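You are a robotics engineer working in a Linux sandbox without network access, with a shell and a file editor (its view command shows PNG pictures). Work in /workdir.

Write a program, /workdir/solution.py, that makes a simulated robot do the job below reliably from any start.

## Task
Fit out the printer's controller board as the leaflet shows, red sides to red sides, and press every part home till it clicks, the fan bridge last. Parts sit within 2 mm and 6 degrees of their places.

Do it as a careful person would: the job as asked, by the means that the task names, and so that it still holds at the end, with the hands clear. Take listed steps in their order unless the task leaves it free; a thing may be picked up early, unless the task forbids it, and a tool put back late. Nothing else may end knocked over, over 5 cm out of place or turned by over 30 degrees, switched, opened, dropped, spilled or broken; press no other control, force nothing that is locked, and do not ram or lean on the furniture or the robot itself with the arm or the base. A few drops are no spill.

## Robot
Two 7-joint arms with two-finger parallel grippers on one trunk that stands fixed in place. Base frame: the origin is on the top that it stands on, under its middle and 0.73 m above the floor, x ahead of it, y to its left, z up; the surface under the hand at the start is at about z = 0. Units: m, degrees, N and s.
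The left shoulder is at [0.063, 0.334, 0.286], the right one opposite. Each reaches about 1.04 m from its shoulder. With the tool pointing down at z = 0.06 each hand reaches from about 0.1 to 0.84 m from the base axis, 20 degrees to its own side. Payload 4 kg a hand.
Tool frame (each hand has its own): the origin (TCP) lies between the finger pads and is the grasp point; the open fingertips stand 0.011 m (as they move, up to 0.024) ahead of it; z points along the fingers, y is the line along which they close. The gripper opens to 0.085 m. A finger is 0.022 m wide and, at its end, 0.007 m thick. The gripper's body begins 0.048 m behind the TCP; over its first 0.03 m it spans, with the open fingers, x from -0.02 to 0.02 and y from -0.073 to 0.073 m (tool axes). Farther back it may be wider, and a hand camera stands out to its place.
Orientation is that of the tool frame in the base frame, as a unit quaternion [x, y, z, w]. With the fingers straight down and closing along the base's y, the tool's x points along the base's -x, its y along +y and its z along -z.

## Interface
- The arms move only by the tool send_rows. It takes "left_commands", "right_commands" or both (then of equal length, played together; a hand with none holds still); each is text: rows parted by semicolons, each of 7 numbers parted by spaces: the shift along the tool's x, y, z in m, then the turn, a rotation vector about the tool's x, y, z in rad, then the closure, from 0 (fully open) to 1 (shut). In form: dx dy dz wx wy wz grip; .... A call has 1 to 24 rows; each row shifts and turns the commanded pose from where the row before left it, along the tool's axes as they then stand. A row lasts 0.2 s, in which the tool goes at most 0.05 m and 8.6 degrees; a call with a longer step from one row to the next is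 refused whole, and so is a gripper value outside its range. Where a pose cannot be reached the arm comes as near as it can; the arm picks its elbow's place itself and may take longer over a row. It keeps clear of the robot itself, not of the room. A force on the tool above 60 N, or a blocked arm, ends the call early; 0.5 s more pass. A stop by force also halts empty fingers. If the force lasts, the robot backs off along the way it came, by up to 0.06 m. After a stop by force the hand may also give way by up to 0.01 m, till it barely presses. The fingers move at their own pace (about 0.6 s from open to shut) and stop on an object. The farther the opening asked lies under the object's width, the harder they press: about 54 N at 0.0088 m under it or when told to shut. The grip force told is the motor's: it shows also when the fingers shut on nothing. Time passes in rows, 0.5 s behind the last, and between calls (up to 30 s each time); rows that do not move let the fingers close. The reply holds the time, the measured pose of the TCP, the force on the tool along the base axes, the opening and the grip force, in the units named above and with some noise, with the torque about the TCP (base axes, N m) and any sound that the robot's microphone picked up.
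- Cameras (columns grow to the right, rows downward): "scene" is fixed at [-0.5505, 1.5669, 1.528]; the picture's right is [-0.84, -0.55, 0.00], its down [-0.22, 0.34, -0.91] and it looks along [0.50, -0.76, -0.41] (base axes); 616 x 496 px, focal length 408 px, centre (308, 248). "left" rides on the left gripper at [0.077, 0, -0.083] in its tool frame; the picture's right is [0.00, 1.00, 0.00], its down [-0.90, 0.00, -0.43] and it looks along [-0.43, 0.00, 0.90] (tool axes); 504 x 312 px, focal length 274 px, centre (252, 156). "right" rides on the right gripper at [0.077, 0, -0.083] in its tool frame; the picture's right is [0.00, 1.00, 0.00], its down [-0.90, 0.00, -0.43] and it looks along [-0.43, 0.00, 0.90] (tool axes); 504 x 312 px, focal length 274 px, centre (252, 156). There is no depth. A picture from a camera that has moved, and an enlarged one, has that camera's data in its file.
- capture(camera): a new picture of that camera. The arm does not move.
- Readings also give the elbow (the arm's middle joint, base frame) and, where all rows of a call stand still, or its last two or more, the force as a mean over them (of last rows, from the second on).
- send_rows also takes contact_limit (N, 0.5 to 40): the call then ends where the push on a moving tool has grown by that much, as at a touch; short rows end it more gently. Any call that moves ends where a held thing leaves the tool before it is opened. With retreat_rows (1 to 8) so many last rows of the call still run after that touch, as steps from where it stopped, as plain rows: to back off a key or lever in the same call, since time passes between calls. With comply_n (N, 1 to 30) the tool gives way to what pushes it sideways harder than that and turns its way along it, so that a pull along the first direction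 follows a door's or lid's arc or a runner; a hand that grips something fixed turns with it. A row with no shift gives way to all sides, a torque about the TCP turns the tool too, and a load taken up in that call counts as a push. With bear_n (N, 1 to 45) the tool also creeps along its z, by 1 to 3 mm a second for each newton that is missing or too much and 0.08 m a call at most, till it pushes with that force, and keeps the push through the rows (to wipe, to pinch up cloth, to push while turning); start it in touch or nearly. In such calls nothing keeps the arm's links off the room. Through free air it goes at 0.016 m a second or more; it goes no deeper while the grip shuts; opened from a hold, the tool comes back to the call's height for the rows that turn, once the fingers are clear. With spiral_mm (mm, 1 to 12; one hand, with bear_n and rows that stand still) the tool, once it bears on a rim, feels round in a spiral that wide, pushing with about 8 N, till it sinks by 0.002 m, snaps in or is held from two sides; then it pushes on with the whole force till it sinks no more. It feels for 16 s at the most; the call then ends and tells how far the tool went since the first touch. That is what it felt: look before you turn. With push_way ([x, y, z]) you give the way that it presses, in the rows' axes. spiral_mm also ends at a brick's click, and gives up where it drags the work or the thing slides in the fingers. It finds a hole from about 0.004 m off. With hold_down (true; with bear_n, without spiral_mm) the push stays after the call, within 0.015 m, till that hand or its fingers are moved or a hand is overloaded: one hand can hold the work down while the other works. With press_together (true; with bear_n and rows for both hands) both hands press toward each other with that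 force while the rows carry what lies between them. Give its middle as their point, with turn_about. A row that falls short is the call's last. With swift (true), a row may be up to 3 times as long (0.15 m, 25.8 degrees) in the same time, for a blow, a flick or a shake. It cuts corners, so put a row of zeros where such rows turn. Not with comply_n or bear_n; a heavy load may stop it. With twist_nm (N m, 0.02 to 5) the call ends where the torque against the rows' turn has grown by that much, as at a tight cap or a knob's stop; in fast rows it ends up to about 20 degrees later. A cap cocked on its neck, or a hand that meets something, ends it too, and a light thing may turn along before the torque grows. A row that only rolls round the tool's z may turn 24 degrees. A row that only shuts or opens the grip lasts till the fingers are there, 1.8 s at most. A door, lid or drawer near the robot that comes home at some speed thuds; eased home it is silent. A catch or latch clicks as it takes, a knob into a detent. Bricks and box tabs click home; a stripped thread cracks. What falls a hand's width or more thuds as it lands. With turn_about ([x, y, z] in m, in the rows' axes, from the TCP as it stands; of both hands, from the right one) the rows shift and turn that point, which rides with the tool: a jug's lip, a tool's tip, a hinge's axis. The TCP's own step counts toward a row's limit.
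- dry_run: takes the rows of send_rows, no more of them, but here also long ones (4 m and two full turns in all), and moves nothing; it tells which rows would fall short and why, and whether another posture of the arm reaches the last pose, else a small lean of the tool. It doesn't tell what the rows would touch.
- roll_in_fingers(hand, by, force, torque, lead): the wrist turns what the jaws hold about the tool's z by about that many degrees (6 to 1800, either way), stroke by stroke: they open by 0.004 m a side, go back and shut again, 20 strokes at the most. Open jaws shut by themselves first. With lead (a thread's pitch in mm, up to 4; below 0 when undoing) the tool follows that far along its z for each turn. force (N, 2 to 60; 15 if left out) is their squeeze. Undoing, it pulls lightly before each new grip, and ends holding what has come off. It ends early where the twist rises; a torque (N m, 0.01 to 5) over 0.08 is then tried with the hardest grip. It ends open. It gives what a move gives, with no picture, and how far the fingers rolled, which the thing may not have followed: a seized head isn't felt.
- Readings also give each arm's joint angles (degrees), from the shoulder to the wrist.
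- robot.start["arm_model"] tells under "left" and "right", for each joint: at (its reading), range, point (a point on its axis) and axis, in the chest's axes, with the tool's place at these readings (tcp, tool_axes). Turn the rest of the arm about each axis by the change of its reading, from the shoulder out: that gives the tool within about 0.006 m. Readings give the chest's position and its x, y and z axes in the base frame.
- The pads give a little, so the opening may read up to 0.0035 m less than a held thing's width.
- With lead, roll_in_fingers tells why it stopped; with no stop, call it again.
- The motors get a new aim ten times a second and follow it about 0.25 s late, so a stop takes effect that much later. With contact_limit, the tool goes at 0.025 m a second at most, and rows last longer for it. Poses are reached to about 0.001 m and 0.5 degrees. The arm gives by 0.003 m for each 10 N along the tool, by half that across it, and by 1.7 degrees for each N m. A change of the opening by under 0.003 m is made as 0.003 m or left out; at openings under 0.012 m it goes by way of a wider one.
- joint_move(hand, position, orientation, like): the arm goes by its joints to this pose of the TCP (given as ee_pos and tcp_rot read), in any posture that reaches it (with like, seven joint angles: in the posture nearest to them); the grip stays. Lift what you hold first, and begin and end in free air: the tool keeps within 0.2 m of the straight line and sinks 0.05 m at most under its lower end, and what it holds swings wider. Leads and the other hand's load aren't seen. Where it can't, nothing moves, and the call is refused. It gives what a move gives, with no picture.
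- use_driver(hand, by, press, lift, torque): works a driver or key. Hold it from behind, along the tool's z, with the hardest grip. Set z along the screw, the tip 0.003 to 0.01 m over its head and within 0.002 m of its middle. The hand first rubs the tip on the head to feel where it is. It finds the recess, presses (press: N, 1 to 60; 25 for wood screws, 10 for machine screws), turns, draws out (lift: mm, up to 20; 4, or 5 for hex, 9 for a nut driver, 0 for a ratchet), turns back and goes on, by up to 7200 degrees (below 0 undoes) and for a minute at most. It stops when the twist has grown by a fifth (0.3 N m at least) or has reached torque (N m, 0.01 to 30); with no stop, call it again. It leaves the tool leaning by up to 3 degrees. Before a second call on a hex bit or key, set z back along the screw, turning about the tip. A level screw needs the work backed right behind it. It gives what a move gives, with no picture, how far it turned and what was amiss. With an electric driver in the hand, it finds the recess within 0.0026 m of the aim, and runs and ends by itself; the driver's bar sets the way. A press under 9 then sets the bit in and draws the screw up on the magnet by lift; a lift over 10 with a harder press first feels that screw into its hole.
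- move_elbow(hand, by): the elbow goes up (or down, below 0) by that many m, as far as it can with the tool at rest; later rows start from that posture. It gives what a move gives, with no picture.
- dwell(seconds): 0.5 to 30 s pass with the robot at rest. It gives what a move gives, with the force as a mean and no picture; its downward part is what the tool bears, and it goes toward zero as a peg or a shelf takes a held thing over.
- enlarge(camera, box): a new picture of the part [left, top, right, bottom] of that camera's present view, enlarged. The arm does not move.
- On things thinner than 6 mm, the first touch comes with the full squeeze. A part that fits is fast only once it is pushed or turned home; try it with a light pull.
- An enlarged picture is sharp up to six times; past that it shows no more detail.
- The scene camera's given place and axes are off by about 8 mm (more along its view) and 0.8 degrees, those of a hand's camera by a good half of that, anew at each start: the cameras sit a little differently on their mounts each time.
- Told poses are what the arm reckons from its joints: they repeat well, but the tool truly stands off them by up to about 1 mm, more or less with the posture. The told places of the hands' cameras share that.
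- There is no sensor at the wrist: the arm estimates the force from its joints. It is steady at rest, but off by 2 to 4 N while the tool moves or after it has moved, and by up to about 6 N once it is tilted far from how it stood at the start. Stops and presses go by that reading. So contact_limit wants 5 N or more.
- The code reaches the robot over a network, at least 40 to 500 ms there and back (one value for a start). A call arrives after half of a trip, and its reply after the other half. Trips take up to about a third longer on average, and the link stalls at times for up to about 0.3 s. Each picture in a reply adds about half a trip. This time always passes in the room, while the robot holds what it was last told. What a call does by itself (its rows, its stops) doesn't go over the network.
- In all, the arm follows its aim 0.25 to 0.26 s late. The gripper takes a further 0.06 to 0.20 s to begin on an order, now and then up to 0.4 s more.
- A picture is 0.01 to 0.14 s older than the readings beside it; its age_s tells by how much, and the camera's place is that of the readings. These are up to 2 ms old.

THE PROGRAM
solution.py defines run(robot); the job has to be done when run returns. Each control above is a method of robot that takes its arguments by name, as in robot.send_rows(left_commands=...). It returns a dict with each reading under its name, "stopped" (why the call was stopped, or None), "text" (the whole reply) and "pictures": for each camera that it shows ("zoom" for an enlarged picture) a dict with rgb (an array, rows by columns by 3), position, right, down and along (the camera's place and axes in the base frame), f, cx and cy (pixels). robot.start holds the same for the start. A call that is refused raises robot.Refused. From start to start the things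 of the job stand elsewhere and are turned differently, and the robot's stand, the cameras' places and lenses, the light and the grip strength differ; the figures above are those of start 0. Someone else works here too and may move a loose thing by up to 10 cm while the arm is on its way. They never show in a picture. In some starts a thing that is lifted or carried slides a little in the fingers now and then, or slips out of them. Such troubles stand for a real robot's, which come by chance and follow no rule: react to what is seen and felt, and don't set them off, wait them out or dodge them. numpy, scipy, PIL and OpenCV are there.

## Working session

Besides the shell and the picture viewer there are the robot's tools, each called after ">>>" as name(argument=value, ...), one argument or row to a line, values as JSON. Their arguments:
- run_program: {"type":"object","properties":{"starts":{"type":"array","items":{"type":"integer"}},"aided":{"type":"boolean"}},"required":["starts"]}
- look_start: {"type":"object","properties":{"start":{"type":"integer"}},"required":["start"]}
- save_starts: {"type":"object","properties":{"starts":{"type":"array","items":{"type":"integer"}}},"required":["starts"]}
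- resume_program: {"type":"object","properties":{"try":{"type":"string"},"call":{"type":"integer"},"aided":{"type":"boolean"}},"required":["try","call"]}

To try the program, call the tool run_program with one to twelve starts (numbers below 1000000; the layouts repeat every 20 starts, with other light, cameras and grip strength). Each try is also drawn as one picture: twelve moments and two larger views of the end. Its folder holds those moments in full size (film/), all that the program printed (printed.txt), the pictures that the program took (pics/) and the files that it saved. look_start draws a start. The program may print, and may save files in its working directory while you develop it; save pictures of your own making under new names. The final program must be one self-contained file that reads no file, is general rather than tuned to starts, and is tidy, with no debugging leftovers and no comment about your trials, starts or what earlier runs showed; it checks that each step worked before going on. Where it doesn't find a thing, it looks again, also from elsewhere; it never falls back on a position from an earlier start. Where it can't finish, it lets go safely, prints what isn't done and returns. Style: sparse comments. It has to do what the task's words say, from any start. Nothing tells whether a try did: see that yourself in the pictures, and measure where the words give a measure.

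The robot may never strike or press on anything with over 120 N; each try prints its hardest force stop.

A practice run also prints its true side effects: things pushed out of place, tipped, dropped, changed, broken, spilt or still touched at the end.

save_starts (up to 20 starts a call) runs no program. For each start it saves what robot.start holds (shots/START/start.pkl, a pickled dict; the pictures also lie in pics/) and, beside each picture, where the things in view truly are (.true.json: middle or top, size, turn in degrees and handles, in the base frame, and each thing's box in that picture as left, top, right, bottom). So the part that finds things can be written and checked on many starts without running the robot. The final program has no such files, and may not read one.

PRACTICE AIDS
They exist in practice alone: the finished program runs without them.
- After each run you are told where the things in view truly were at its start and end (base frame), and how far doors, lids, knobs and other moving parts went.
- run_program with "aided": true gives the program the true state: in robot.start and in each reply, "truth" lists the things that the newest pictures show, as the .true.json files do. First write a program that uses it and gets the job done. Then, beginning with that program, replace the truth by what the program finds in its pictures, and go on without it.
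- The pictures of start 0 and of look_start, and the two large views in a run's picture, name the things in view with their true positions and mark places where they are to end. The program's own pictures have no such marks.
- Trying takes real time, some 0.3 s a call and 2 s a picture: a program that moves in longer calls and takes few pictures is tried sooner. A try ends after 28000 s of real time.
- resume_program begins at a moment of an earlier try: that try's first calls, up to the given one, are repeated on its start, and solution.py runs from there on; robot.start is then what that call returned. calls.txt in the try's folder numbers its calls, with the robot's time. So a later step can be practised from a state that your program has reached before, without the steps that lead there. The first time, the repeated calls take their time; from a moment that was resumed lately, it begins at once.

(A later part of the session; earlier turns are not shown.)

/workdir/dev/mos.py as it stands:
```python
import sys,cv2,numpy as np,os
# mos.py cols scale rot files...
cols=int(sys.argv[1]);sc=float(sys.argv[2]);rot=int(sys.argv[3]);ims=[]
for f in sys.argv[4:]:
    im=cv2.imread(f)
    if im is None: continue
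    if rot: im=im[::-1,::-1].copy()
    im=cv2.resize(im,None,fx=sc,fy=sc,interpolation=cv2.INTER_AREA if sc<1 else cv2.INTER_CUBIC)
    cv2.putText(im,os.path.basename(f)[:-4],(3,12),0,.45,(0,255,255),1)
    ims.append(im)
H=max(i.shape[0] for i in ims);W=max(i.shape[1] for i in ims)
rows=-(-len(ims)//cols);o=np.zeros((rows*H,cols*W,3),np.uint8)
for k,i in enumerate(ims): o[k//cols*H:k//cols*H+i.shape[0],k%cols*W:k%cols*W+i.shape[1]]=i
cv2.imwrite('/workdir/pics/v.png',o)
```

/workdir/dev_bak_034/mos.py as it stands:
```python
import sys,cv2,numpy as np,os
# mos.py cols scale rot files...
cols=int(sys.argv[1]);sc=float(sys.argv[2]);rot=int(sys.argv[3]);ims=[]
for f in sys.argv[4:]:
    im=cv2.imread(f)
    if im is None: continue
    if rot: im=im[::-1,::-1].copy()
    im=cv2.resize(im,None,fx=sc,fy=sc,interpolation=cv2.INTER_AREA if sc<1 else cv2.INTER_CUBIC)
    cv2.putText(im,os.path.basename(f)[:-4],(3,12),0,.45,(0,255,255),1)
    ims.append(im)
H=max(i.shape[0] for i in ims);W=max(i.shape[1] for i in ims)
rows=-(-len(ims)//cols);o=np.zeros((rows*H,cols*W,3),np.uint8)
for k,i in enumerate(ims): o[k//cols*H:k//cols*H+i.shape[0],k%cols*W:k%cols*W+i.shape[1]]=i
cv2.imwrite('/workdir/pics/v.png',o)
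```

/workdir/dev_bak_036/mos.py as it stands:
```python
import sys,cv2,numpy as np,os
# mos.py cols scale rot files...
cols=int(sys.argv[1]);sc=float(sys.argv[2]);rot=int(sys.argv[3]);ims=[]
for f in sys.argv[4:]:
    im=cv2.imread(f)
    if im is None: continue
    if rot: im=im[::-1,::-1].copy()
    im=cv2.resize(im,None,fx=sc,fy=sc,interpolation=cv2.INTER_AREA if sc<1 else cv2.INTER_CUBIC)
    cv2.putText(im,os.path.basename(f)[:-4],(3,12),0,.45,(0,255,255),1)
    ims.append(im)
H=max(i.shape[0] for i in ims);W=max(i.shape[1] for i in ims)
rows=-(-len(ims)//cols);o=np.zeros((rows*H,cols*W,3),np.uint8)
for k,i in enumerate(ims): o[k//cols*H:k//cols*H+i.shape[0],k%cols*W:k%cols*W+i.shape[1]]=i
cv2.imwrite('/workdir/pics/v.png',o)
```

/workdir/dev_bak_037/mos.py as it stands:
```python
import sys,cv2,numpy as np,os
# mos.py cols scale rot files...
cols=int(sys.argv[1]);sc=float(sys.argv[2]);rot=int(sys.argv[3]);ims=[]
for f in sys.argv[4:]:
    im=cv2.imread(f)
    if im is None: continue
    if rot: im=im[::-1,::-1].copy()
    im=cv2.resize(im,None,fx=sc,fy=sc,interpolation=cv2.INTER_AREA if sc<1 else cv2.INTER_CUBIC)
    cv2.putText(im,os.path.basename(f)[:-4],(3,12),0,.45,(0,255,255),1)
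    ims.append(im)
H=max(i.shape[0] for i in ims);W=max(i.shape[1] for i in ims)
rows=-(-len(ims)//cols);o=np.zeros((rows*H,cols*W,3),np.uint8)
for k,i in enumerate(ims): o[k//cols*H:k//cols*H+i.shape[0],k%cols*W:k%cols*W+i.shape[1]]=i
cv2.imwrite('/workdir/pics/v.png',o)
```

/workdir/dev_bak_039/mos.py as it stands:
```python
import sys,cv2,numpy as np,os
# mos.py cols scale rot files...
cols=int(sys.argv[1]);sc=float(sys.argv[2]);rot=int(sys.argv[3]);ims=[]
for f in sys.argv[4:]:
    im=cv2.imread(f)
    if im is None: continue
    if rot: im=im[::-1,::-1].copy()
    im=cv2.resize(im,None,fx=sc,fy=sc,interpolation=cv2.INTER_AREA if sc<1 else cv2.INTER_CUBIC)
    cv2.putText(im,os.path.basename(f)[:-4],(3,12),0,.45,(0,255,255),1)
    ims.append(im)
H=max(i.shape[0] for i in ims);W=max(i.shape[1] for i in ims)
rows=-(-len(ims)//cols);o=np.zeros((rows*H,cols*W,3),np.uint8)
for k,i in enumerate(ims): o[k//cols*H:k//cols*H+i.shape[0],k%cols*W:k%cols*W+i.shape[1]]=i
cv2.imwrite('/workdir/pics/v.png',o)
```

```bash
cd /workdir && python3 dev/mos.py 3 1.1 0 $(ls runs/048_start196/pics/*.png | sort -t/ -k4 -n | tail -6); grep -n "does not look as it should" -B45 -A12 solution.py | head -150
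```

```text
1365-                continue
1366-            self.park(OTHER[hand])
1367-            for x, dy in ((0.12, 0.02), (0.34, 0.05), (0.34, 0.28), (0.12, 0.28)):
1368-                point = np.array([x, y + dy * SIDE[hand], 0.05])
1369-                some = self.vantages(hand, point, np.add(AROUND, self.random.uniform(0, 45)), 25, (0.36, 0.45))
1370-                stances += [(hand, some[self.random.integers(len(some))][1])] if some else []
1371-        return stances
1372-
1373-    def tour(self, hand, subject):
1374-        """Views of the board from postures that differ as much as they can."""
1375-        centre, chosen, views = self.board.middle, [], []
1376-        places = [place for lean in (20, 35, 48) for place in self.vantages(hand, centre, AROUND, lean, (0.26, 0.33, 0.4), subject)]
1377-        for _ in places[:10]:
1378-            been = np.array([self.joints(hand)] + [place[0] for place in chosen])
1379-            chosen.append(max(places, key=lambda place: np.abs(np.sin((place[0] - been) / 2)).sum(1).min()))
1380-        while chosen:
1381-            chosen.sort(key=lambda place: -np.abs(place[0] - self.joints(hand)) @ JOINT_COST)
1382-            if self.reach(hand, [chosen.pop()]):
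1383-                self.rest()
1384-                views.append(self.picture(hand, centre, 0.14))
1385-        return views
1386-
1387-    def set_up(self):
1388-        """Find the board, the errors of the cameras and the arms, the leaflet, and then all the rest."""
1389-        wall = Thing("wall", WALL, pose((0.385, 1.2, 0), turn((0, 1, 0), 20)))
1390-        self.things = [wall, Thing("robot", FEET, np.eye(4)), Thing("robot", MAST, np.eye(4))]
1391-        for hand in HANDS:
1392-            self.move(hand, shifted(self.tool(hand), UP * max(0.37 - self.tool(hand)[2, 3], 0)), 0.04)
1393-        sweep = ("right", 0.1), ("right", -0.1), ("left", 0.3), ("left", 0.1)
1394-        for hand in self.visit([(h, view_pose((0.24, y, 0), 0.5)) for h, y in sweep]):
1395-            self.board = find_board(View(self, hand, self.call("capture", camera=hand)["pictures"][hand]), self.random)
1396-            if self.board:
1397-                break
1398-        else:
1399-            raise Trouble("the board is not to be seen")
1400-        centre, far, near = self.board.middle, [], []
1401-        self.things += [self.board, Thing("neighbours", NEIGHBOURS, pose((0, centre[1], 0)))]
1402-        cover = Thing("cover", Shape([block("any", 230, 0, 250, 500, 0, 50)]), pose((0, centre[1], 0)))
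1403-        self.things.append(cover)
1404-        for hand in HANDS[::-1]:
1405-            far += [self.panorama(hand) for _ in self.visit([s for s in self.overview() if s[0] == hand])]
1406-            near += self.tour(hand, cover)
1407-        self.things.remove(cover)
1408-        marks = list(filter(None, (board_marks(view, self.board, self.random) for view in near + far)))
1409-        if any(sum(view.hand == hand for view, _, _ in marks) < 4 for hand in HANDS):
1410:            raise Trouble("the board does not look as it should")
1411-        self.board.pose, errors = calibrate(self.board, marks)
1412-        for hand in HANDS:
1413-            self.mount[hand], self.zeros[hand] = errors[hand]
1414-        for view in far:
1415-            view.pose = view.corrected(*errors[view.hand])
1416-        self.things.remove(wall)
1417-        self.things += [find_leaflet(far, self.board), Thing("leaflet", LEAFLET, shifted(NEXT_LEAFLET, (0, centre[1], 0)))]
1418-        self.survey(views=far)
1419-        return True
1420-
1421-    def survey(self, elsewhere=False, views=None):
1422-        """Find the holders and the loose parts anew."""
```

View /workdir/pics/v.png

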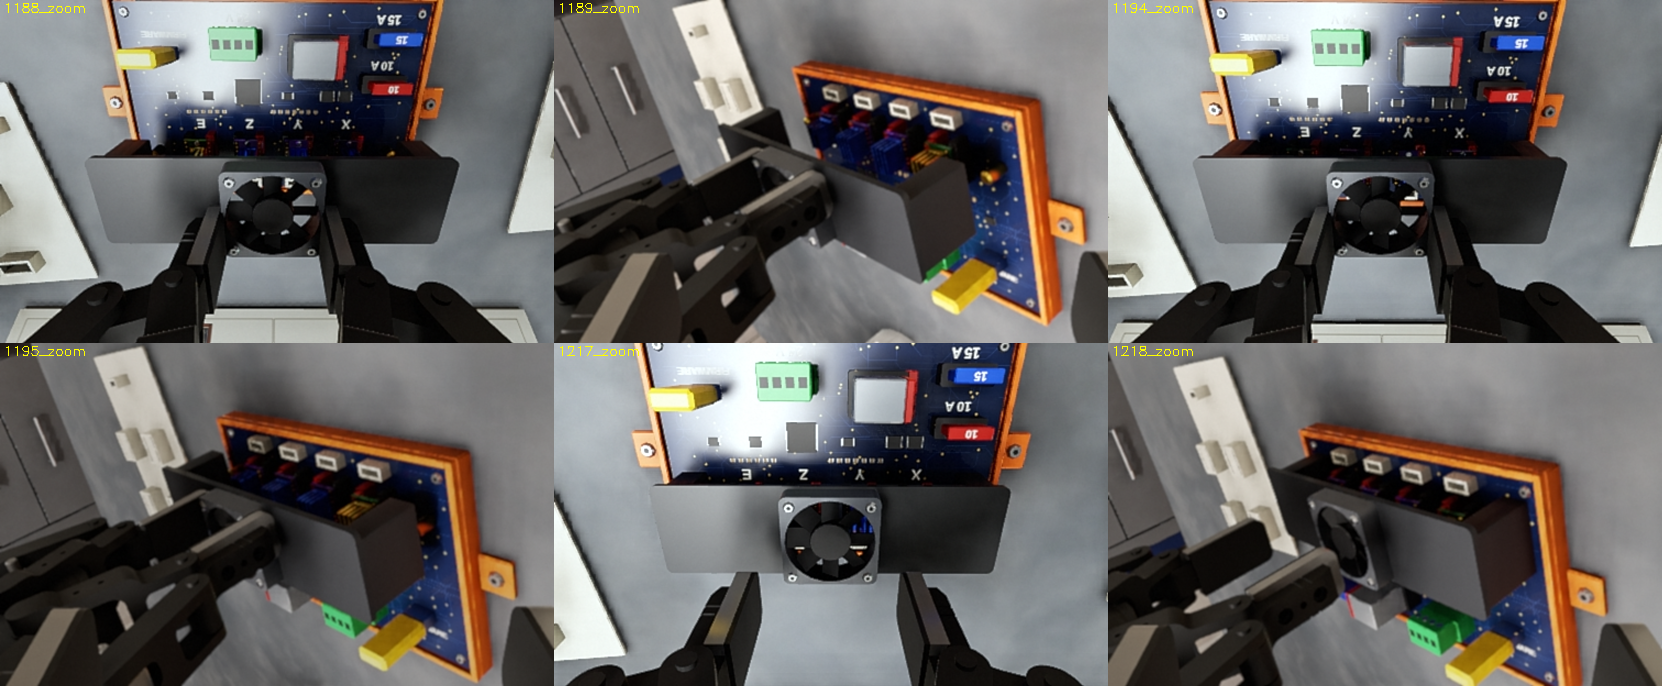

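View /workdir/runs/048_start196/film.png

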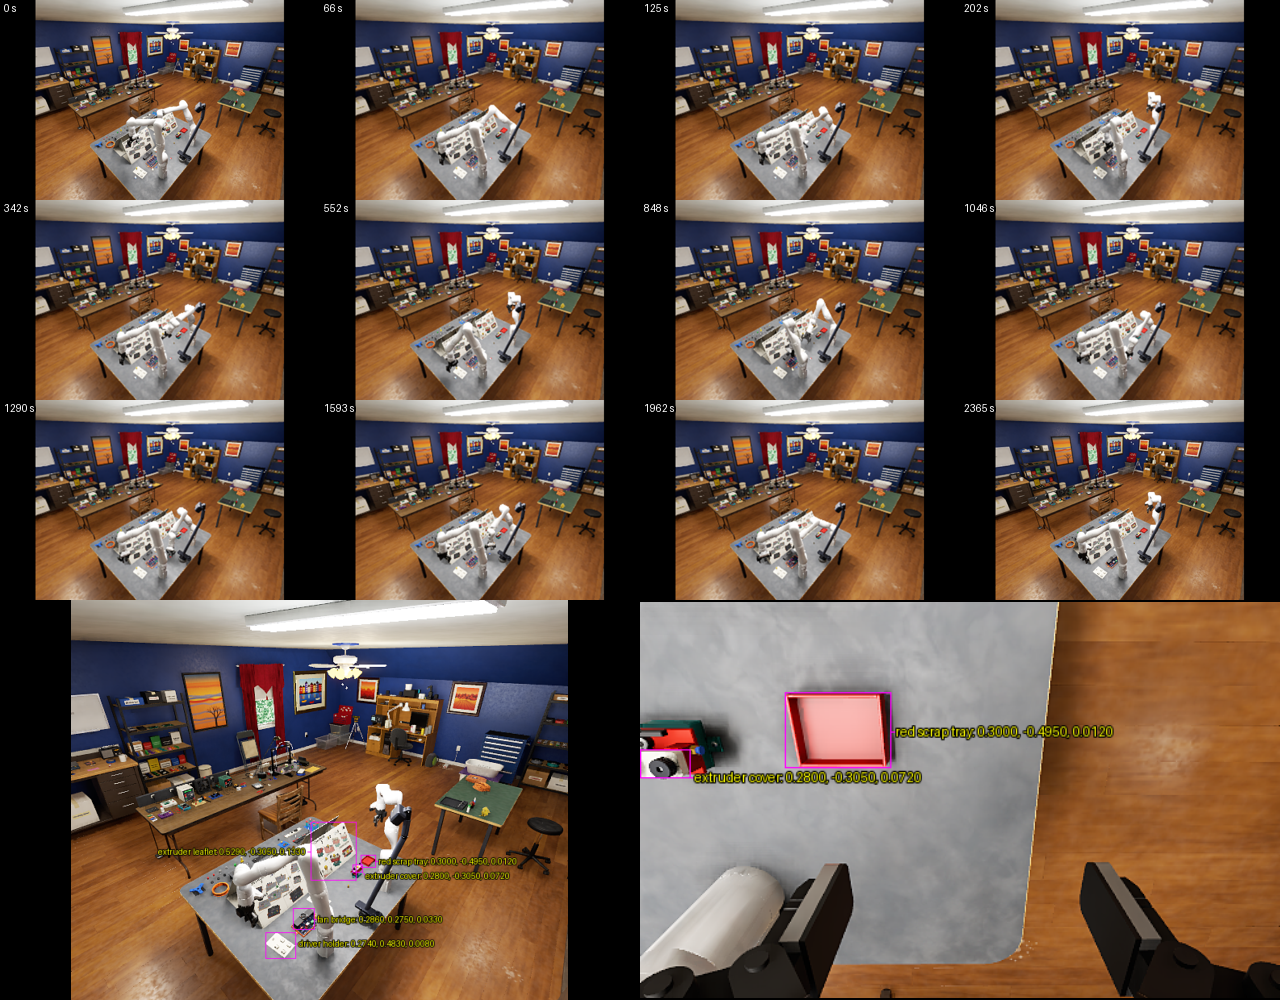

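```bash
cd /workdir && grep -n "set_up" solution.py; sed -n 1925,1994p solution.py; grep -n "^def board_marks" -A62 solution.py; grep -n "^def find_board" -A45 solution.py
```

```text
1387:    def set_up(self):
1982:        if self.persist(lambda _: self.set_up(), 3):
                self.things.remove(self.held[hand][0])
                self.held[hand], self.stale = None, True
            if self.tool(hand)[2, 3] < 0.08:
                self.line(hand, shifted(self.tool(hand), UP * (0.1 - self.tool(hand)[2, 3])), 0.01)
        for hand in HANDS:
            if self.held[hand]:
                self.put_down(hand, self.seats_for(self.held[hand][0]))

    def loose(self, name):
        return [t for t in self.things if t.loose and t.name == name]

    def advance(self, task, attempt):
        """Fit a part, or take one step that makes this easier."""
        self.tidy_hands()
        if self.stale or not self.loose(task.name):
            self.survey(elsewhere=not self.stale or attempt % 4 == 3)
            self.stale = False
        seats, parts = self.seat_poses(task), self.loose(task.name)
        # A part that stays missing may lie under the bridge.
        in_the_way = self.neighbours(SHAPES[task.name], seats[0], 0.02) if parts else self.loose("bridge") * (attempt % 3 == 2)
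        if not parts + in_the_way:
            raise Trouble(f"no {task.name} is to be seen")
        part = in_the_way[0] if in_the_way else min(parts, key=lambda p: self.plan(p, p.pose, seats).cost)
        for bridge in self.loose("bridge"):
            part = bridge if in_sight(part, part.middle + UP, [(bridge.shape, bridge.pose)]) < 0.7 else part
        self.inspect(part)
        if part.name != task.name or len(in_the_way) > 1:
            return self.set_aside(part)
        cost, hand, grasp, seat = self.plan(part, part.pose, seats)
        if cost >= min(self.plan(part, part.pose).cost + 9 + attempt, 24):
            return self.set_aside(part)
        self.pick(part, hand, grasp, seat is not None)
        if seat is None:
            seat, hand = self.hand_over(hand, seats), OTHER[hand]
        self.insert(hand, seat, task)

    def persist(self, step, tries):
        """Repeat a step till it tells that it is done."""
        for attempt in range(tries):
            try:
                if step(attempt):
                    return True
            except SETBACKS as setback:
                print(f"Setback: {setback}.")
                self.stale |= isinstance(setback, Lost) or attempt % 4 == 1
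        return False

    def fit(self, task):
        return self.persist(lambda attempt: task in self.done or self.advance(task, attempt), 12)

    def finish(self):
        self.tidy_hands()
        for hand in HANDS:
            self.park(hand)
        return True

    def work(self):
        if self.persist(lambda _: self.set_up(), 3):
            for task in SEATS[:-1] * 3:
                self.fit(task)
            if len(self.done) == len(SEATS) - 1:
                self.fit(SEATS[-1])
        self.persist(lambda _: self.finish(), 3)


def run(robot):
    job = Job(robot)
    job.work()
    missing = ", ".join(task.name for task in SEATS if task not in job.done)
    print(f"Not fitted: {missing}." if missing else "All parts are fitted.")
771:def board_marks(view, board, random):
772-    """Some points of the board and the pixels at which a view shows them; None where it does not show the board well."""
773-    seeds = np.array([shifted(board.pose, (x * MM, y * MM, 0)) for x in range(-22, 23, 2) for y in range(-22, 23, 2)])
774-    T = search(BOARD, seeds, [Scan(view)], [(6, 20, 2, 1), (3, 24, 1, 0.5), (2, 24, 0.5, 0.2)], random, LEVEL, 1200)[0][0]
775-    starts = [shifted(T, view.pose[:3, :2] @ by * MM) for by in ((0, 0), (1.5, 0), (-1.5, 0), (0, 1.5), (0, -1.5))]
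776-    T, support = max((fit_edges(BOARD, S, [view], (2,) + REACHES, (5, 5, 5, 1, 1, 1)) for S in starts), key=lambda f: f[1])
777-    points = BOARD.points[view.inside(view.project(apply(T, BOARD.points)), 3)]
778-    if support < 0.4 or len(points) < len(BOARD.points) / 4:
779-        return None
780-    points = points[np.linspace(0, len(points) - 1, 50).astype(int)]
781-    return view, points, view.project(apply(T, points))
782-
783-
784-def calibrate(board, marks):
785-    """The board's pose, and for each hand the way its camera sits on it and the zeros of its joints."""
786-    spread = np.r_[0.02, 0.02, 0.5 * MM, np.radians([0.1, 0.1, 5]), np.tile(np.r_[[4 * MM] * 3, np.radians([0.6] * 3 + [0.15] * 6)], 2)]
787-
788-    def unpack(x):
789-        place, *hands = np.split(x * spread, [6, 18])
790-        return board.pose @ twist(place), {h: (twist(v[:6]), np.r_[v[6:], 0]) for h, v in zip(HANDS, hands)}
791-
792-    def misses(x):
793-        T, hands = unpack(x)
794-        return np.array([(view.project(apply(T, points), view.corrected(*hands[view.hand])) - pixels).ravel() / (0.004 * view.f)
795-                         for view, points, pixels in marks])
796-
797-    state, trust = np.zeros(len(spread)), 1
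798-    for _ in range(4):
799-        state = least_squares(lambda x: np.r_[x, (trust * misses(x)).ravel()], state).x
800-        trust = (1 + (misses(state) ** 2).sum(1, keepdims=True) / 9) ** -0.5
801-    return unpack(state)
802-
803-
804-def find_leaflet(views, board):
805-    """Its foot is a long step from table to paper behind the board; its ends are steps along its leaning face."""
806-    def steps(T, along, across, axis):
807-        grid, total = apply(T, along[:, None] + across), 0
808-        for view, level in zip(views, levels):
809-            image = cv2.remap(level, np.float32(view.project(grid)), None, cv2.INTER_LINEAR)
810-            image[(image == 0) | view.hidden(grid.reshape(-1, 3)).reshape(image.shape)] = np.nan
811-            rise = np.nan_to_num(image[4:] - image[:-4])
812-            total = total + np.clip(rise, -0.3, 0.3).mean(1)
813-        return along[2:-2, axis], cv2.blur(total, (1, 3)).ravel()
814-
815-    tries, levels = [], [np.log(view.rgb.max(2) + np.float32(20)) for view in views]
816-    for yaw in range(-8, 9, 2):
817-        T = pose(board.pose[:3, 3], turn(UP, yaw))
818-        x, rise = steps(T, np.arange(0.09, 0.28, 0.002)[:, None] * [1, 0, 0], np.arange(-0.17, 0.17, 0.005)[:, None] * [0, 1, 0], 0)
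819-        tries.append((rise.max(), T @ pose((x[rise.argmax()], 0, 0), turn((0, 1, 0), 20))))
820-    T = max(tries, key=lambda t: t[0])[1]
821-    y, rise = steps(T, np.arange(-0.31, 0.31, 0.002)[:, None] * [0, 1, 0], np.arange(0.005, 0.08, 0.004)[:, None] * UP, 1)
822-    return Thing("leaflet", LEAFLET, shifted(T @ pose((0, y[(rise[:-210] - rise[210:]).argmax()] + 0.21, 0)), (-0.003, 0, 0)))
823-
824-
825-def find_holders(scans, board, random):
826-    holders = []
827-    seeds = level_poses(np.arange(0.05, 0.42, 0.025), board.pose[1, 3] + np.arange(-0.4, 0.401, 0.025), range(0, 180, 20))
828-    for _ in HOLDERS:
829-        poses, scores = search(HOLDERS[0], seeds, scans, [(20, 20, 10, 8), (6, 30, 4, 4), (3, 30, 1.5, 1.5)], random, LEVEL, 200)
830-        if scores[0] < 2000:
831-            break
832-        near = [s.view for s in scans]
833-        fits = [(*fit_edges(shape, poses[0] @ pose(R=turn(UP, yaw)), near, (4, 3, 2, 1.5, 1, 0.7), (5, 5, 0.1, 0.1, 0.1, 5)), shape)
765:def find_board(view, random):
766-    seeds = level_poses(np.arange(0.14, 0.42, 0.008), np.arange(-0.3, 0.5, 0.008), (-100, -90, -80))
767-    poses, scores = search(BOARD, seeds, [Scan(view)], [(40, 20, 4, 4), (10, 30, 2, 2), (4, 30, 1, 1)], random, LEVEL, 300)
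768-    return Thing("board", BOARD, poses[0]) if scores[0] > 500 else None
769-
770-
771-def board_marks(view, board, random):
772-    """Some points of the board and the pixels at which a view shows them; None where it does not show the board well."""
773-    seeds = np.array([shifted(board.pose, (x * MM, y * MM, 0)) for x in range(-22, 23, 2) for y in range(-22, 23, 2)])
774-    T = search(BOARD, seeds, [Scan(view)], [(6, 20, 2, 1), (3, 24, 1, 0.5), (2, 24, 0.5, 0.2)], random, LEVEL, 1200)[0][0]
775-    starts = [shifted(T, view.pose[:3, :2] @ by * MM) for by in ((0, 0), (1.5, 0), (-1.5, 0), (0, 1.5), (0, -1.5))]
776-    T, support = max((fit_edges(BOARD, S, [view], (2,) + REACHES, (5, 5, 5, 1, 1, 1)) for S in starts), key=lambda f: f[1])
777-    points = BOARD.points[view.inside(view.project(apply(T, BOARD.points)), 3)]
778-    if support < 0.4 or len(points) < len(BOARD.points) / 4:
779-        return None
780-    points = points[np.linspace(0, len(points) - 1, 50).astype(int)]
781-    return view, points, view.project(apply(T, points))
782-
783-
784-def calibrate(board, marks):
785-    """The board's pose, and for each hand the way its camera sits on it and the zeros of its joints."""
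786-    spread = np.r_[0.02, 0.02, 0.5 * MM, np.radians([0.1, 0.1, 5]), np.tile(np.r_[[4 * MM] * 3, np.radians([0.6] * 3 + [0.15] * 6)], 2)]
787-
788-    def unpack(x):
789-        place, *hands = np.split(x * spread, [6, 18])
790-        return board.pose @ twist(place), {h: (twist(v[:6]), np.r_[v[6:], 0]) for h, v in zip(HANDS, hands)}
791-
792-    def misses(x):
793-        T, hands = unpack(x)
794-        return np.array([(view.project(apply(T, points), view.corrected(*hands[view.hand])) - pixels).ravel() / (0.004 * view.f)
795-                         for view, points, pixels in marks])
796-
797-    state, trust = np.zeros(len(spread)), 1
798-    for _ in range(4):
799-        state = least_squares(lambda x: np.r_[x, (trust * misses(x)).ravel()], state).x
800-        trust = (1 + (misses(state) ** 2).sum(1, keepdims=True) / 9) ** -0.5
801-    return unpack(state)
802-
803-
804-def find_leaflet(views, board):
805-    """Its foot is a long step from table to paper behind the board; its ends are steps along its leaning face."""
806-    def steps(T, along, across, axis):
807-        grid, total = apply(T, along[:, None] + across), 0
808-        for view, level in zip(views, levels):
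809-            image = cv2.remap(level, np.float32(view.project(grid)), None, cv2.INTER_LINEAR)
810-            image[(image == 0) | view.hidden(grid.reshape(-1, 3)).reshape(image.shape)] = np.nan
```

```bash
cd /workdir && ls runs/048_start200/pics/*.png | sort -t/ -k4 -n | xargs -n1 basename | head -130 | tr '\n' ' '; ls dev
```

```text
000_left.png 000_right.png 000_scene.png 007_right.png 011_zoom.png 012_zoom.png 013_zoom.png 014_zoom.png 018_zoom.png 019_zoom.png 020_zoom.png 021_zoom.png 025_zoom.png 029_zoom.png 033_zoom.png 037_zoom.png 041_zoom.png 045_zoom.png 049_zoom.png 055_zoom.png 060_zoom.png 068_zoom.png 069_zoom.png 070_zoom.png 071_zoom.png 075_zoom.png 076_zoom.png 077_zoom.png 078_zoom.png 082_zoom.png 085_zoom.png 089_zoom.png 093_zoom.png 096_zoom.png 100_zoom.png 104_zoom.png 107_zoom.png 112_zoom.png 126_right.png 130_zoom.png 131_zoom.png 132_zoom.png 133_zoom.png 137_zoom.png 138_zoom.png 139_zoom.png 140_zoom.png 143_zoom.png 147_zoom.png 152_zoom.png 157_zoom.png 160_zoom.png 164_zoom.png 167_zoom.png 171_zoom.png 175_zoom.png 182_zoom.png 183_zoom.png 184_zoom.png 185_zoom.png 189_zoom.png 190_zoom.png 191_zoom.png 192_zoom.png 195_zoom.png 198_zoom.png 202_zoom.png 205_zoom.png 208_zoom.png 214_zoom.png 218_zoom.png 222_zoom.png 227_zoom.png 240_right.png 243_zoom.png 244_zoom.png 245_zoom.png 246_zoom.png 250_zoom.png 251_zoom.png 252_zoom.png 253_zoom.png 256_zoom.png 259_zoom.png 262_zoom.png 266_zoom.png 269_zoom.png 275_zoom.png 282_zoom.png 285_zoom.png 288_zoom.png 291_zoom.png 298_zoom.png 299_zoom.png 300_zoom.png 301_zoom.png 304_zoom.png 305_zoom.png 306_zoom.png 307_zoom.png 310_zoom.png 316_zoom.png 321_zoom.png 328_zoom.png 329_zoom.png 330_zoom.png 331_zoom.png 332_zoom.png 333_zoom.png 334_zoom.png 335_zoom.png 336_zoom.png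 337_zoom.png 338_zoom.png 339_zoom.png 340_zoom.png 343_zoom.png 344_zoom.png 345_zoom.png 346_zoom.png 347_zoom.png 348_zoom.png 349_zoom.png 350_zoom.png 352_zoom.png 353_zoom.png 360_zoom.png 361_zoom.png 362_zoom.png 363_zoom.png a_geom.py
b_model.py
board.pkl
br.py
build.sh
c_arm.py
calprobe.txt
cmp.py
col.pkl
colstat.py
d_things.py
dbg.py
driver.pkl
e_edges.py
ed.py
f_colour.py
final_041.py.txt
fitbig.py
fitboard.py
fitparts.py
fuse.pkl
g_find.py
gt.pkl
gt.py
h_motion.py
held.py
hold.py
i_grasp.py
j_look.py
k_job.py
l_job.py
lg.py
log.txt
mos.py
off.py
old
pk.py
plug.pkl
relay.pkl
replay.py
show.py
sm.sh
st.py
stick.pkl
stress.txt
strip.py
surv.py
testfind.py
tmp_collect.py
vv.shxargs: basename: terminated by signal 13
```

```bash
cd /workdir/runs/048_start200/pics && python3 /workdir/dev/mos.py 5 0.7 0 007_right.png 025_zoom.png 029_zoom.png 033_zoom.png 037_zoom.png 041_zoom.png 045_zoom.png 049_zoom.png 055_zoom.png 060_zoom.png 126_right.png 082_zoom.png 085_zoom.png 089_zoom.png 093_zoom.png 096_zoom.png 100_zoom.png 104_zoom.png 107_zoom.png 112_zoom.png 240_right.png 310_zoom.png 316_zoom.png 321_zoom.png; cd /workdir; cat dev/off.py; sed -n '/^class View/,/^class Scan/p' solution.py | head -120; cat runs/048_start200/pics/025_zoom.json
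```

```text
import pickle, glob, sys, os, time
def debug(*a): print(*a)
for _f in sorted(glob.glob('/workdir/dev/[a-z]_*.py')):
    exec(compile(open(_f).read(), _f, 'exec'))
np.set_printoptions(precision=3, suppress=True, linewidth=170)
class FakeArms(Arms):
    def __init__(s, D=None, mount=None):
        s.gain = {h: white_balance(pickle.load(open(D + h + '_s0.pkl', 'rb'))['rgb']) if D else np.ones(3) for h in HANDS}
        s.mount = mount or {h: np.eye(4) for h in HANDS}; s.things = []; s.load = {h: None for h in HANDS}; s.random = np.random.default_rng(0)
    def view(s, fn):
        d = pickle.load(open(fn, 'rb')); s.reply = d['readings']
        v = View(s, d.get('hand', 'left'), d); v.name = fn.split('/')[-1][:-4]; return v
    def stitched(s, fn):
        d = pickle.load(open(fn, 'rb')); s.reply = d['readings']; t = [pickle.load(open(fn[:-4] + f'_t{i}.pkl', 'rb')) for i in range(4)]
        v = View(s, d['hand'], dict(t[0], rgb=np.vstack([np.hstack([t[0]['rgb'], t[1]['rgb']]), np.hstack([t[2]['rgb'], t[3]['rgb']])]))); v.name = fn.split('/')[-1][:-4]; return v
def draw(v, shape, T, sc=1, im=None, col=(255, 255, 0), cam=None):
    im = cv2.resize(v.rgb[:, :, ::-1], None, fx=sc, fy=sc, interpolation=cv2.INTER_CUBIC) if im is None else im
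    cam = v.pose if cam is None else cam
    if not hasattr(shape, 'points'): shape = Shape([('white', *np.c_[l, h].ravel() / MM, 0) for l, h in zip(shape.lo, shape.hi)], 2)
    idx = shape.outline(apply(inv(T), cam[:3, 3]))
    for u in (v.project(apply(T, shape.points[idx]), cam) + .5) * sc - .5:
        if 0 <= u[0] < im.shape[1] - 1 and 0 <= u[1] < im.shape[0] - 1: im[int(round(u[1])), int(round(u[0]))] = col
    return im
def label(im, t):
    im = np.ascontiguousarray(im); cv2.putText(im, t, (3, 12), 0, .42, (0, 255, 255), 1); return im
def mosaic(ims, cols, fn='/workdir/pics/v.png'):
    H = max(i.shape[0] for i in ims); W = max(i.shape[1] for i in ims)
    o = np.zeros((-(-len(ims) // cols) * H, cols * W, 3), np.uint8)
    for k, i in enumerate(ims): o[k // cols * H:k // cols * H + i.shape[0], k % cols * W:k % cols * W + i.shape[1]] = i
    cv2.imwrite(fn, o)
def tri(obs):
    A = np.zeros((3, 3)); b = np.zeros(3)
    for v, uv in obs:
        o, d = v.pose[:3, 3], unit(v.rays(uv)); M = np.eye(3) - np.outer(d, d); A += M; b += M @ o
    return np.linalg.solve(A, b)
def bundle(make, par, scenes, reaches, fixed=(), blank=(), spacing=1., free_mount=False, prior=1., dof=np.ones(6)):
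    """scenes: dict(T, views). Fits the parameters of a model over many scenes."""
    keys = [k for k in par if k not in fixed]; p0 = dict(par); par = dict(par); K = len(keys)
    for sc in scenes:
        st = []
        for v in sc['views']:
            v.stance = next((i for i, S in enumerate(st) if np.abs(S - v.told).max() < 0.001), len(st)); st += [v.told] * (v.stance == len(st))
        sc['spread'] = np.r_[np.maximum(dof, 1e-4) * [30, 30, 30, 90, 90, 90], np.array([4, 4, 4, .6, .6, .6] * 2) * (1 if free_mount else 1e-3), [.4, .4, .4, .08, .08, .08] * len(st)].reshape(-1, 6) * np.repeat([MM, np.pi / 180], 3)
        sc.setdefault('state', np.zeros_like(sc['spread']))
    for reach in np.array(reaches) * MM:
        sh = Shape(make(par), spacing, blank)
        def pts(boxes):
            t = np.array([b[1:] for b in boxes], float) * MM; lo, hi, c = t[:, 0:6:2], t[:, 1:6:2], t[:, 6]
            o = sh.owner; X = sh.points; dlo, dhi = X - sh.lo[o], sh.hi[o] - X; fr = dlo / (dlo + dhi)
            cs = np.where(sh.chamfer > 0, c / np.maximum(sh.chamfer, 1e-9), 1)[o][:, None]
            return np.where(np.abs(sh.tangents) > .5, lo[o] + fr * (hi[o] - lo[o]), np.where(dlo < dhi, lo[o] + dlo * cs, hi[o] - dhi * cs))
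        D = np.stack([(pts(make({**par, k: par[k] + .01})) - sh.points) / .01 for k in keys], 2) if K else np.zeros((len(sh.points), 3, 0))
        HP = np.eye(K) / prior ** 2; gP = np.array([par[k] - p0[k] for k in keys]) / prior ** 2; allr = []
        for sc in scenes:
            n = sc['spread'].size; H = np.zeros((K + n, K + n)); g = np.zeros(K + n); S = sc['T']; st = sc['state']
            H[K:, K:] = np.diag(sc['spread'].ravel() ** -2); g[K:] = (st / sc['spread'] ** 2).ravel(); good = seen = 1e-9
            for v in sc['views']:
                bl = [0, 1 + HANDS.index(v.hand), 3 + v.stance]; v.cam = cam = v.pose @ twist(st[bl[1]] + st[bl[2]])
                idx, pl, w, px = find_edges(v, cam, sh, S, reach, sc.get('others', ()))
                rel = inv(cam) @ S; L = sh.points[idx]; P = apply(rel, L); N = pl @ rel[:3, :3]; r = (P * pl).sum(1); own = -np.c_[pl, np.cross(P, pl)]
                J = np.c_[np.einsum('ni,nik->nk', N, D[idx]), N, np.cross(L, N), own, own]; allr.append(r[w > .5])
                good += w @ np.exp(-.5 * (r / (.15 * MM + .5 * px)) ** 2); seen += len(idx)
                w = w / (1 + (r / (.4 * reach + .4 * px)) ** 2) / (.3 * MM + 1.5 * px + .5 * reach) ** 2
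                col = np.r_[np.arange(K), K + (6 * np.array(bl)[:, None] + np.arange(6)).ravel()]
                H[np.ix_(col, col)] += J.T @ (J * w[:, None]); g[col] += J.T @ (w * r)
            Hi = np.linalg.inv(H[K:, K:]); sc['lin'] = Hi, H[K:, :K], g[K:]; sc['support'] = good / seen
            HP += H[:K, :K] - H[:K, K:] @ Hi @ H[K:, :K]; gP += g[:K] - H[:K, K:] @ Hi @ g[K:]
        d = -np.linalg.solve(HP, gP) if K else np.zeros(0)
        for k, x in zip(keys, d): par[k] += float(x)
        for sc in scenes:
            Hi, B, g = sc['lin']; x = (-Hi @ (g + B @ d)).reshape(-1, 6)
            sc['T'] = sc['T'] @ twist(x[0]); sc['state'][1:] += x[1:]
    print('median', np.median(np.abs(np.concatenate(allr))) / MM, 'support', np.mean([sc['support'] for sc in scenes]))
    return par
def ortho(v, T, z, x0, x1, y0, y1, s=16, axes=(0, 1, 2), grid=5, gamma=.7):
    gx, gy = np.meshgrid(x0 + (np.arange(int((x1 - x0) * s)) + .5) / s, y1 - (np.arange(int((y1 - y0) * s)) + .5) / s)
    P = np.zeros(gx.shape + (3,)); P[..., axes[0]] = gx; P[..., axes[1]] = gy; P[..., axes[2]] = z
    uv = v.project(apply(T, P * MM), getattr(v, 'cam', None)).astype(np.float32)
    im = cv2.remap((255 * (v.rgb[:, :, ::-1] / 255.) ** gamma).astype(np.uint8), uv[..., 0], uv[..., 1], cv2.INTER_CUBIC)
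    for x in range(int(np.ceil(x0)), int(x1) + 1):
        u = int(round((x - x0) * s))
        if x % grid == 0:
            im[::4, min(u, im.shape[1] - 1)] = (0, 255, 255); cv2.putText(im, str(x), (u + 2, 12), 0, .4, (0, 255, 255), 1)
        elif s > 5: im[:5, min(u, im.shape[1] - 1)] = (0, 255, 255)
    for y in range(int(np.ceil(y0)), int(y1) + 1):
        u = int(round((y1 - y) * s))
        if y % grid == 0:
            im[min(u, im.shape[0] - 1), ::4] = (0, 255, 255); cv2.putText(im, str(y), (6, u - 2), 0, .4, (0, 255, 255), 1)
        elif s > 5: im[min(u, im.shape[0] - 1), :5] = (0, 255, 255)
    return im
STARTS = {0: .175, 4: None, 8: None, 10: None, 11: None, 12: None, 13: None, 18: None}
for _s in STARTS:
    STARTS[_s] = float([l for l in open(f'/workdir/runs/009_start{_s}/printed.txt') if l.startswith('yb')][0].split()[1])
class View:
    """One picture of a hand's camera, with the fingers that may hide things in it."""

    def __init__(self, arms, hand, picture):
        self.hand, self.joints, self.gain, self.rgb, self.f = hand, arms.joints(hand), arms.gain[hand], picture["rgb"], picture["f"]
        self.centre = np.array([picture["cx"], picture["cy"]]) - 0.5
        self.size = np.array(self.rgb.shape[1::-1])
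        axes = np.array([picture[k] for k in ("right", "down", "along")]).T
        self.told = pose(picture["position"], Rotation.from_matrix(axes).as_matrix())
        self.pose = self.corrected(arms.mount[hand], arms.zeros[hand])
        self.fingers = [(finger_shape(arms.opening(h)), arms.tool(h)) for h in HANDS]
        self.smooth = cv2.GaussianBlur(np.sqrt(self.rgb.astype(np.float32) / 255), (0, 0), 0.9)

    def corrected(self, mount, zeros):
        return correction(self.hand, self.joints, zeros) @ self.told @ mount

    def project(self, points, camera=None):
        Q = apply(inv(self.pose if camera is None else camera), points)
        return self.f * Q[..., :2] / np.maximum(Q[..., 2:], 0.01) + self.centre

    def rays(self, pixels):
        xy = (np.asarray(pixels) - self.centre) / self.f
        return np.concatenate([xy, np.ones(xy.shape[:-1] + (1,))], -1) @ self.pose[:3, :3].T

    def inside(self, pixels, border):
        return ((pixels >= border) & (pixels <= self.size - 1 - border)).all(-1)

    def hidden(self, points, others=()):
        eye, covered = self.pose[:3, 3], np.zeros(len(points), bool)
        for shape, T in [*self.fingers, *others]:
            covered |= shape.cast(apply(inv(T), eye), (points - eye) @ T[:3, :3]).min(0) < 0.997
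        return covered


def find_edges(view, camera, shape, T, reach, others):
    """Model edge samples, the planes through the camera in which they show, their weights, a pixel's size, and how many are due."""
    index = shape.outline(apply(inv(T), camera[:3, 3]))
    points = apply(T, shape.points[index])
    pixels, scale = view.project(points, camera), view.f / np.maximum(apply(inv(camera), points)[:, 2], 0.01)
    along = view.project(points + 1e-4 * shape.tangents[index] @ T[:3, :3].T, camera) - pixels
    framed = view.inside(pixels, 3) & (np.linalg.norm(along, axis=1) > 0.3e-4 * scale)
    keep = framed & ~view.hidden(points, others)
    due = max(keep.sum(), 0.2 * framed.sum())
    if not keep.any():
        return index[:0], np.zeros((0, 3)), np.zeros(0), 1.0, due
    index, pixels, along, scale = index[keep], pixels[keep], unit(along[keep]), np.median(scale[keep])
    across, span = along[:, ::-1] * [1, -1], int(max(3, np.ceil(2 * reach * scale)))
    steps = np.arange(-span - 1, span + 2)
    grids = [(pixels[:, None] + steps[:, None] * across[:, None] + t * along[:, None]).astype(np.float32) for t in (-1.5, 0, 1.5)]
    profile = sum(cv2.remap(view.smooth, g[..., 0], g[..., 1], cv2.INTER_LINEAR, borderMode=cv2.BORDER_REPLICATE) for g in grids) / 3
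    slope, steps = np.linalg.norm(profile[:, 2:] - profile[:, :-2], axis=2), steps[2:-2]
    peaks = slope[:, 1:-1] * ((slope[:, 1:-1] >= slope[:, :-2]) & (slope[:, 1:-1] >= slope[:, 2:]))
    rows, k = np.arange(len(index)), (np.sqrt(peaks) * np.exp(-0.5 * (steps / (reach * scale + 1)) ** 2)).argmax(1)
    a, b, c = slope[rows, k], slope[rows, k + 1], slope[rows, k + 2]
    offset = steps[k] + np.clip(0.5 * (a - c) / np.minimum(a - 2 * b + c, -1e-6), -0.5, 0.5)
    found = (pixels + offset[:, None] * across - view.centre) / view.f
    planes = unit(np.c_[across, -(across * found).sum(1)])
    return index, planes, np.clip((peaks[rows, k] - 0.015) / 0.07, 0, 1), 1 / scale, due


def fit_edges(shape, T, views, reaches, slack=(3, 3, 3, 15, 15, 15), others=(), wander=0.4):
    """Refine a pose (slack in mm and degrees); gives it, as the first view has it, and the share of edges borne out."""
    stances = []
    for view in views:
        view.stance = next((i for i, S in enumerate(stances) if np.abs(S - view.told).max() < 0.001), len(stances))
        stances += [view.told] * (view.stance == len(stances))
    # The unknowns, six each: the shape's pose and the error of every stance.
    spread = np.array([slack] + [wander * np.repeat([1, 0.2], 3)] * len(stances)) * np.repeat([MM, np.pi / 180], 3)
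    spread[1:2] *= 1e-3
    state, support = np.zeros_like(spread), 0.0
    for reach in np.array(reaches) * MM:
        H, g, good, seen = np.diag(spread.ravel() ** -2), (state / spread ** 2).ravel(), 0.0, 1e-9
        S = T @ twist(state[0])
        for view in views:
            camera = view.pose @ twist(state[1 + view.stance])
            index, planes, weight, pixel, due = find_edges(view, camera, shape, S, reach, others)
            relative, local = inv(camera) @ S, shape.points[index]
            points, normals = apply(relative, local), planes @ relative[:3, :3]
            miss = (points * planes).sum(1)
            J = np.c_[normals @ twist(state[0])[:3, :3].T, np.cross(local, normals), -planes, -np.cross(points, planes)]
            good, seen = good + weight @ np.exp(-0.5 * (miss / (0.15 * MM + 0.5 * pixel)) ** 2), seen + due
            weight = weight / (1 + (miss / (0.4 * reach + 0.4 * pixel)) ** 2) / (0.3 * MM + 1.5 * pixel + 0.5 * reach) ** 2
            columns = np.r_[:6, 6 * view.stance + 6:6 * view.stance + 12]
            H[np.ix_(columns, columns)] += J.T @ (J * weight[:, None])
            g[columns] += J.T @ (weight * miss)
        state, support = state - np.linalg.solve(H, g).reshape(-1, 6), good / seen
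    return T @ twist(state[0]), support


# ---------------------------------------------------------------- finding things by their colours

HUES = {"red": (1, 11), "orange": (26, 8), "gold": (46, 13), "green": (128, 26), "blue": (223, 16), "purple": (277, 22)}
LEVEL = np.array([1, 1, 0, 0, 0, 1])


def ramp(x, zero, one):
    return np.clip((x - zero) / (one - zero), 0, 1)


def table_pixels(rgb):
    pixels = rgb[::2, ::2].reshape(-1, 3) + 1.0
    plain = pixels[(np.ptp(pixels, axis=1) < 0.25 * pixels.max(1)) & (pixels.min(1) > 50) & (pixels.max(1) < 200)]
    return plain if len(plain) > 100 else np.full((1, 3), 150.0)


def white_balance(rgb):
    plain = table_pixels(rgb)
    return 1 / np.median(plain / plain.mean(1)[:, None], axis=0)


def memberships(rgb):
    """How well each pixel passes for each colour, allowing for glare and shade, and for the bare table."""
    top, low = rgb.max(2), rgb.min(2)
    hue = cv2.cvtColor(rgb, cv2.COLOR_RGB2HSV)[..., 0]
    tint = (top - low) / (top + 25)
    vivid = ramp(tint, 0.09, 0.24)
    plain, dark, bright = 1 - vivid, ramp(top, 60, 25), ramp(low, 185, 220)
    m = {name: vivid * np.exp(-0.5 * (((hue - mean + 180) % 360 - 180) / width) ** 2) for name, (mean, width) in HUES.items()}
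    m["navy"] = np.maximum(plain, np.minimum(2 * m["blue"], 1) * ramp(top - low, 135, 95))
    for name in HUES:
{"position": [0.2254, -0.0523, 0.2571], "right": [-0.9704, 0.0288, -0.2396], "down": [-0.0303, 0.9705, 0.2392], "along": [0.2394, 0.2394, -0.9409], "f": 579.2, "cx": 252.3, "cy": 155.7, "age_s": 0.095}
```

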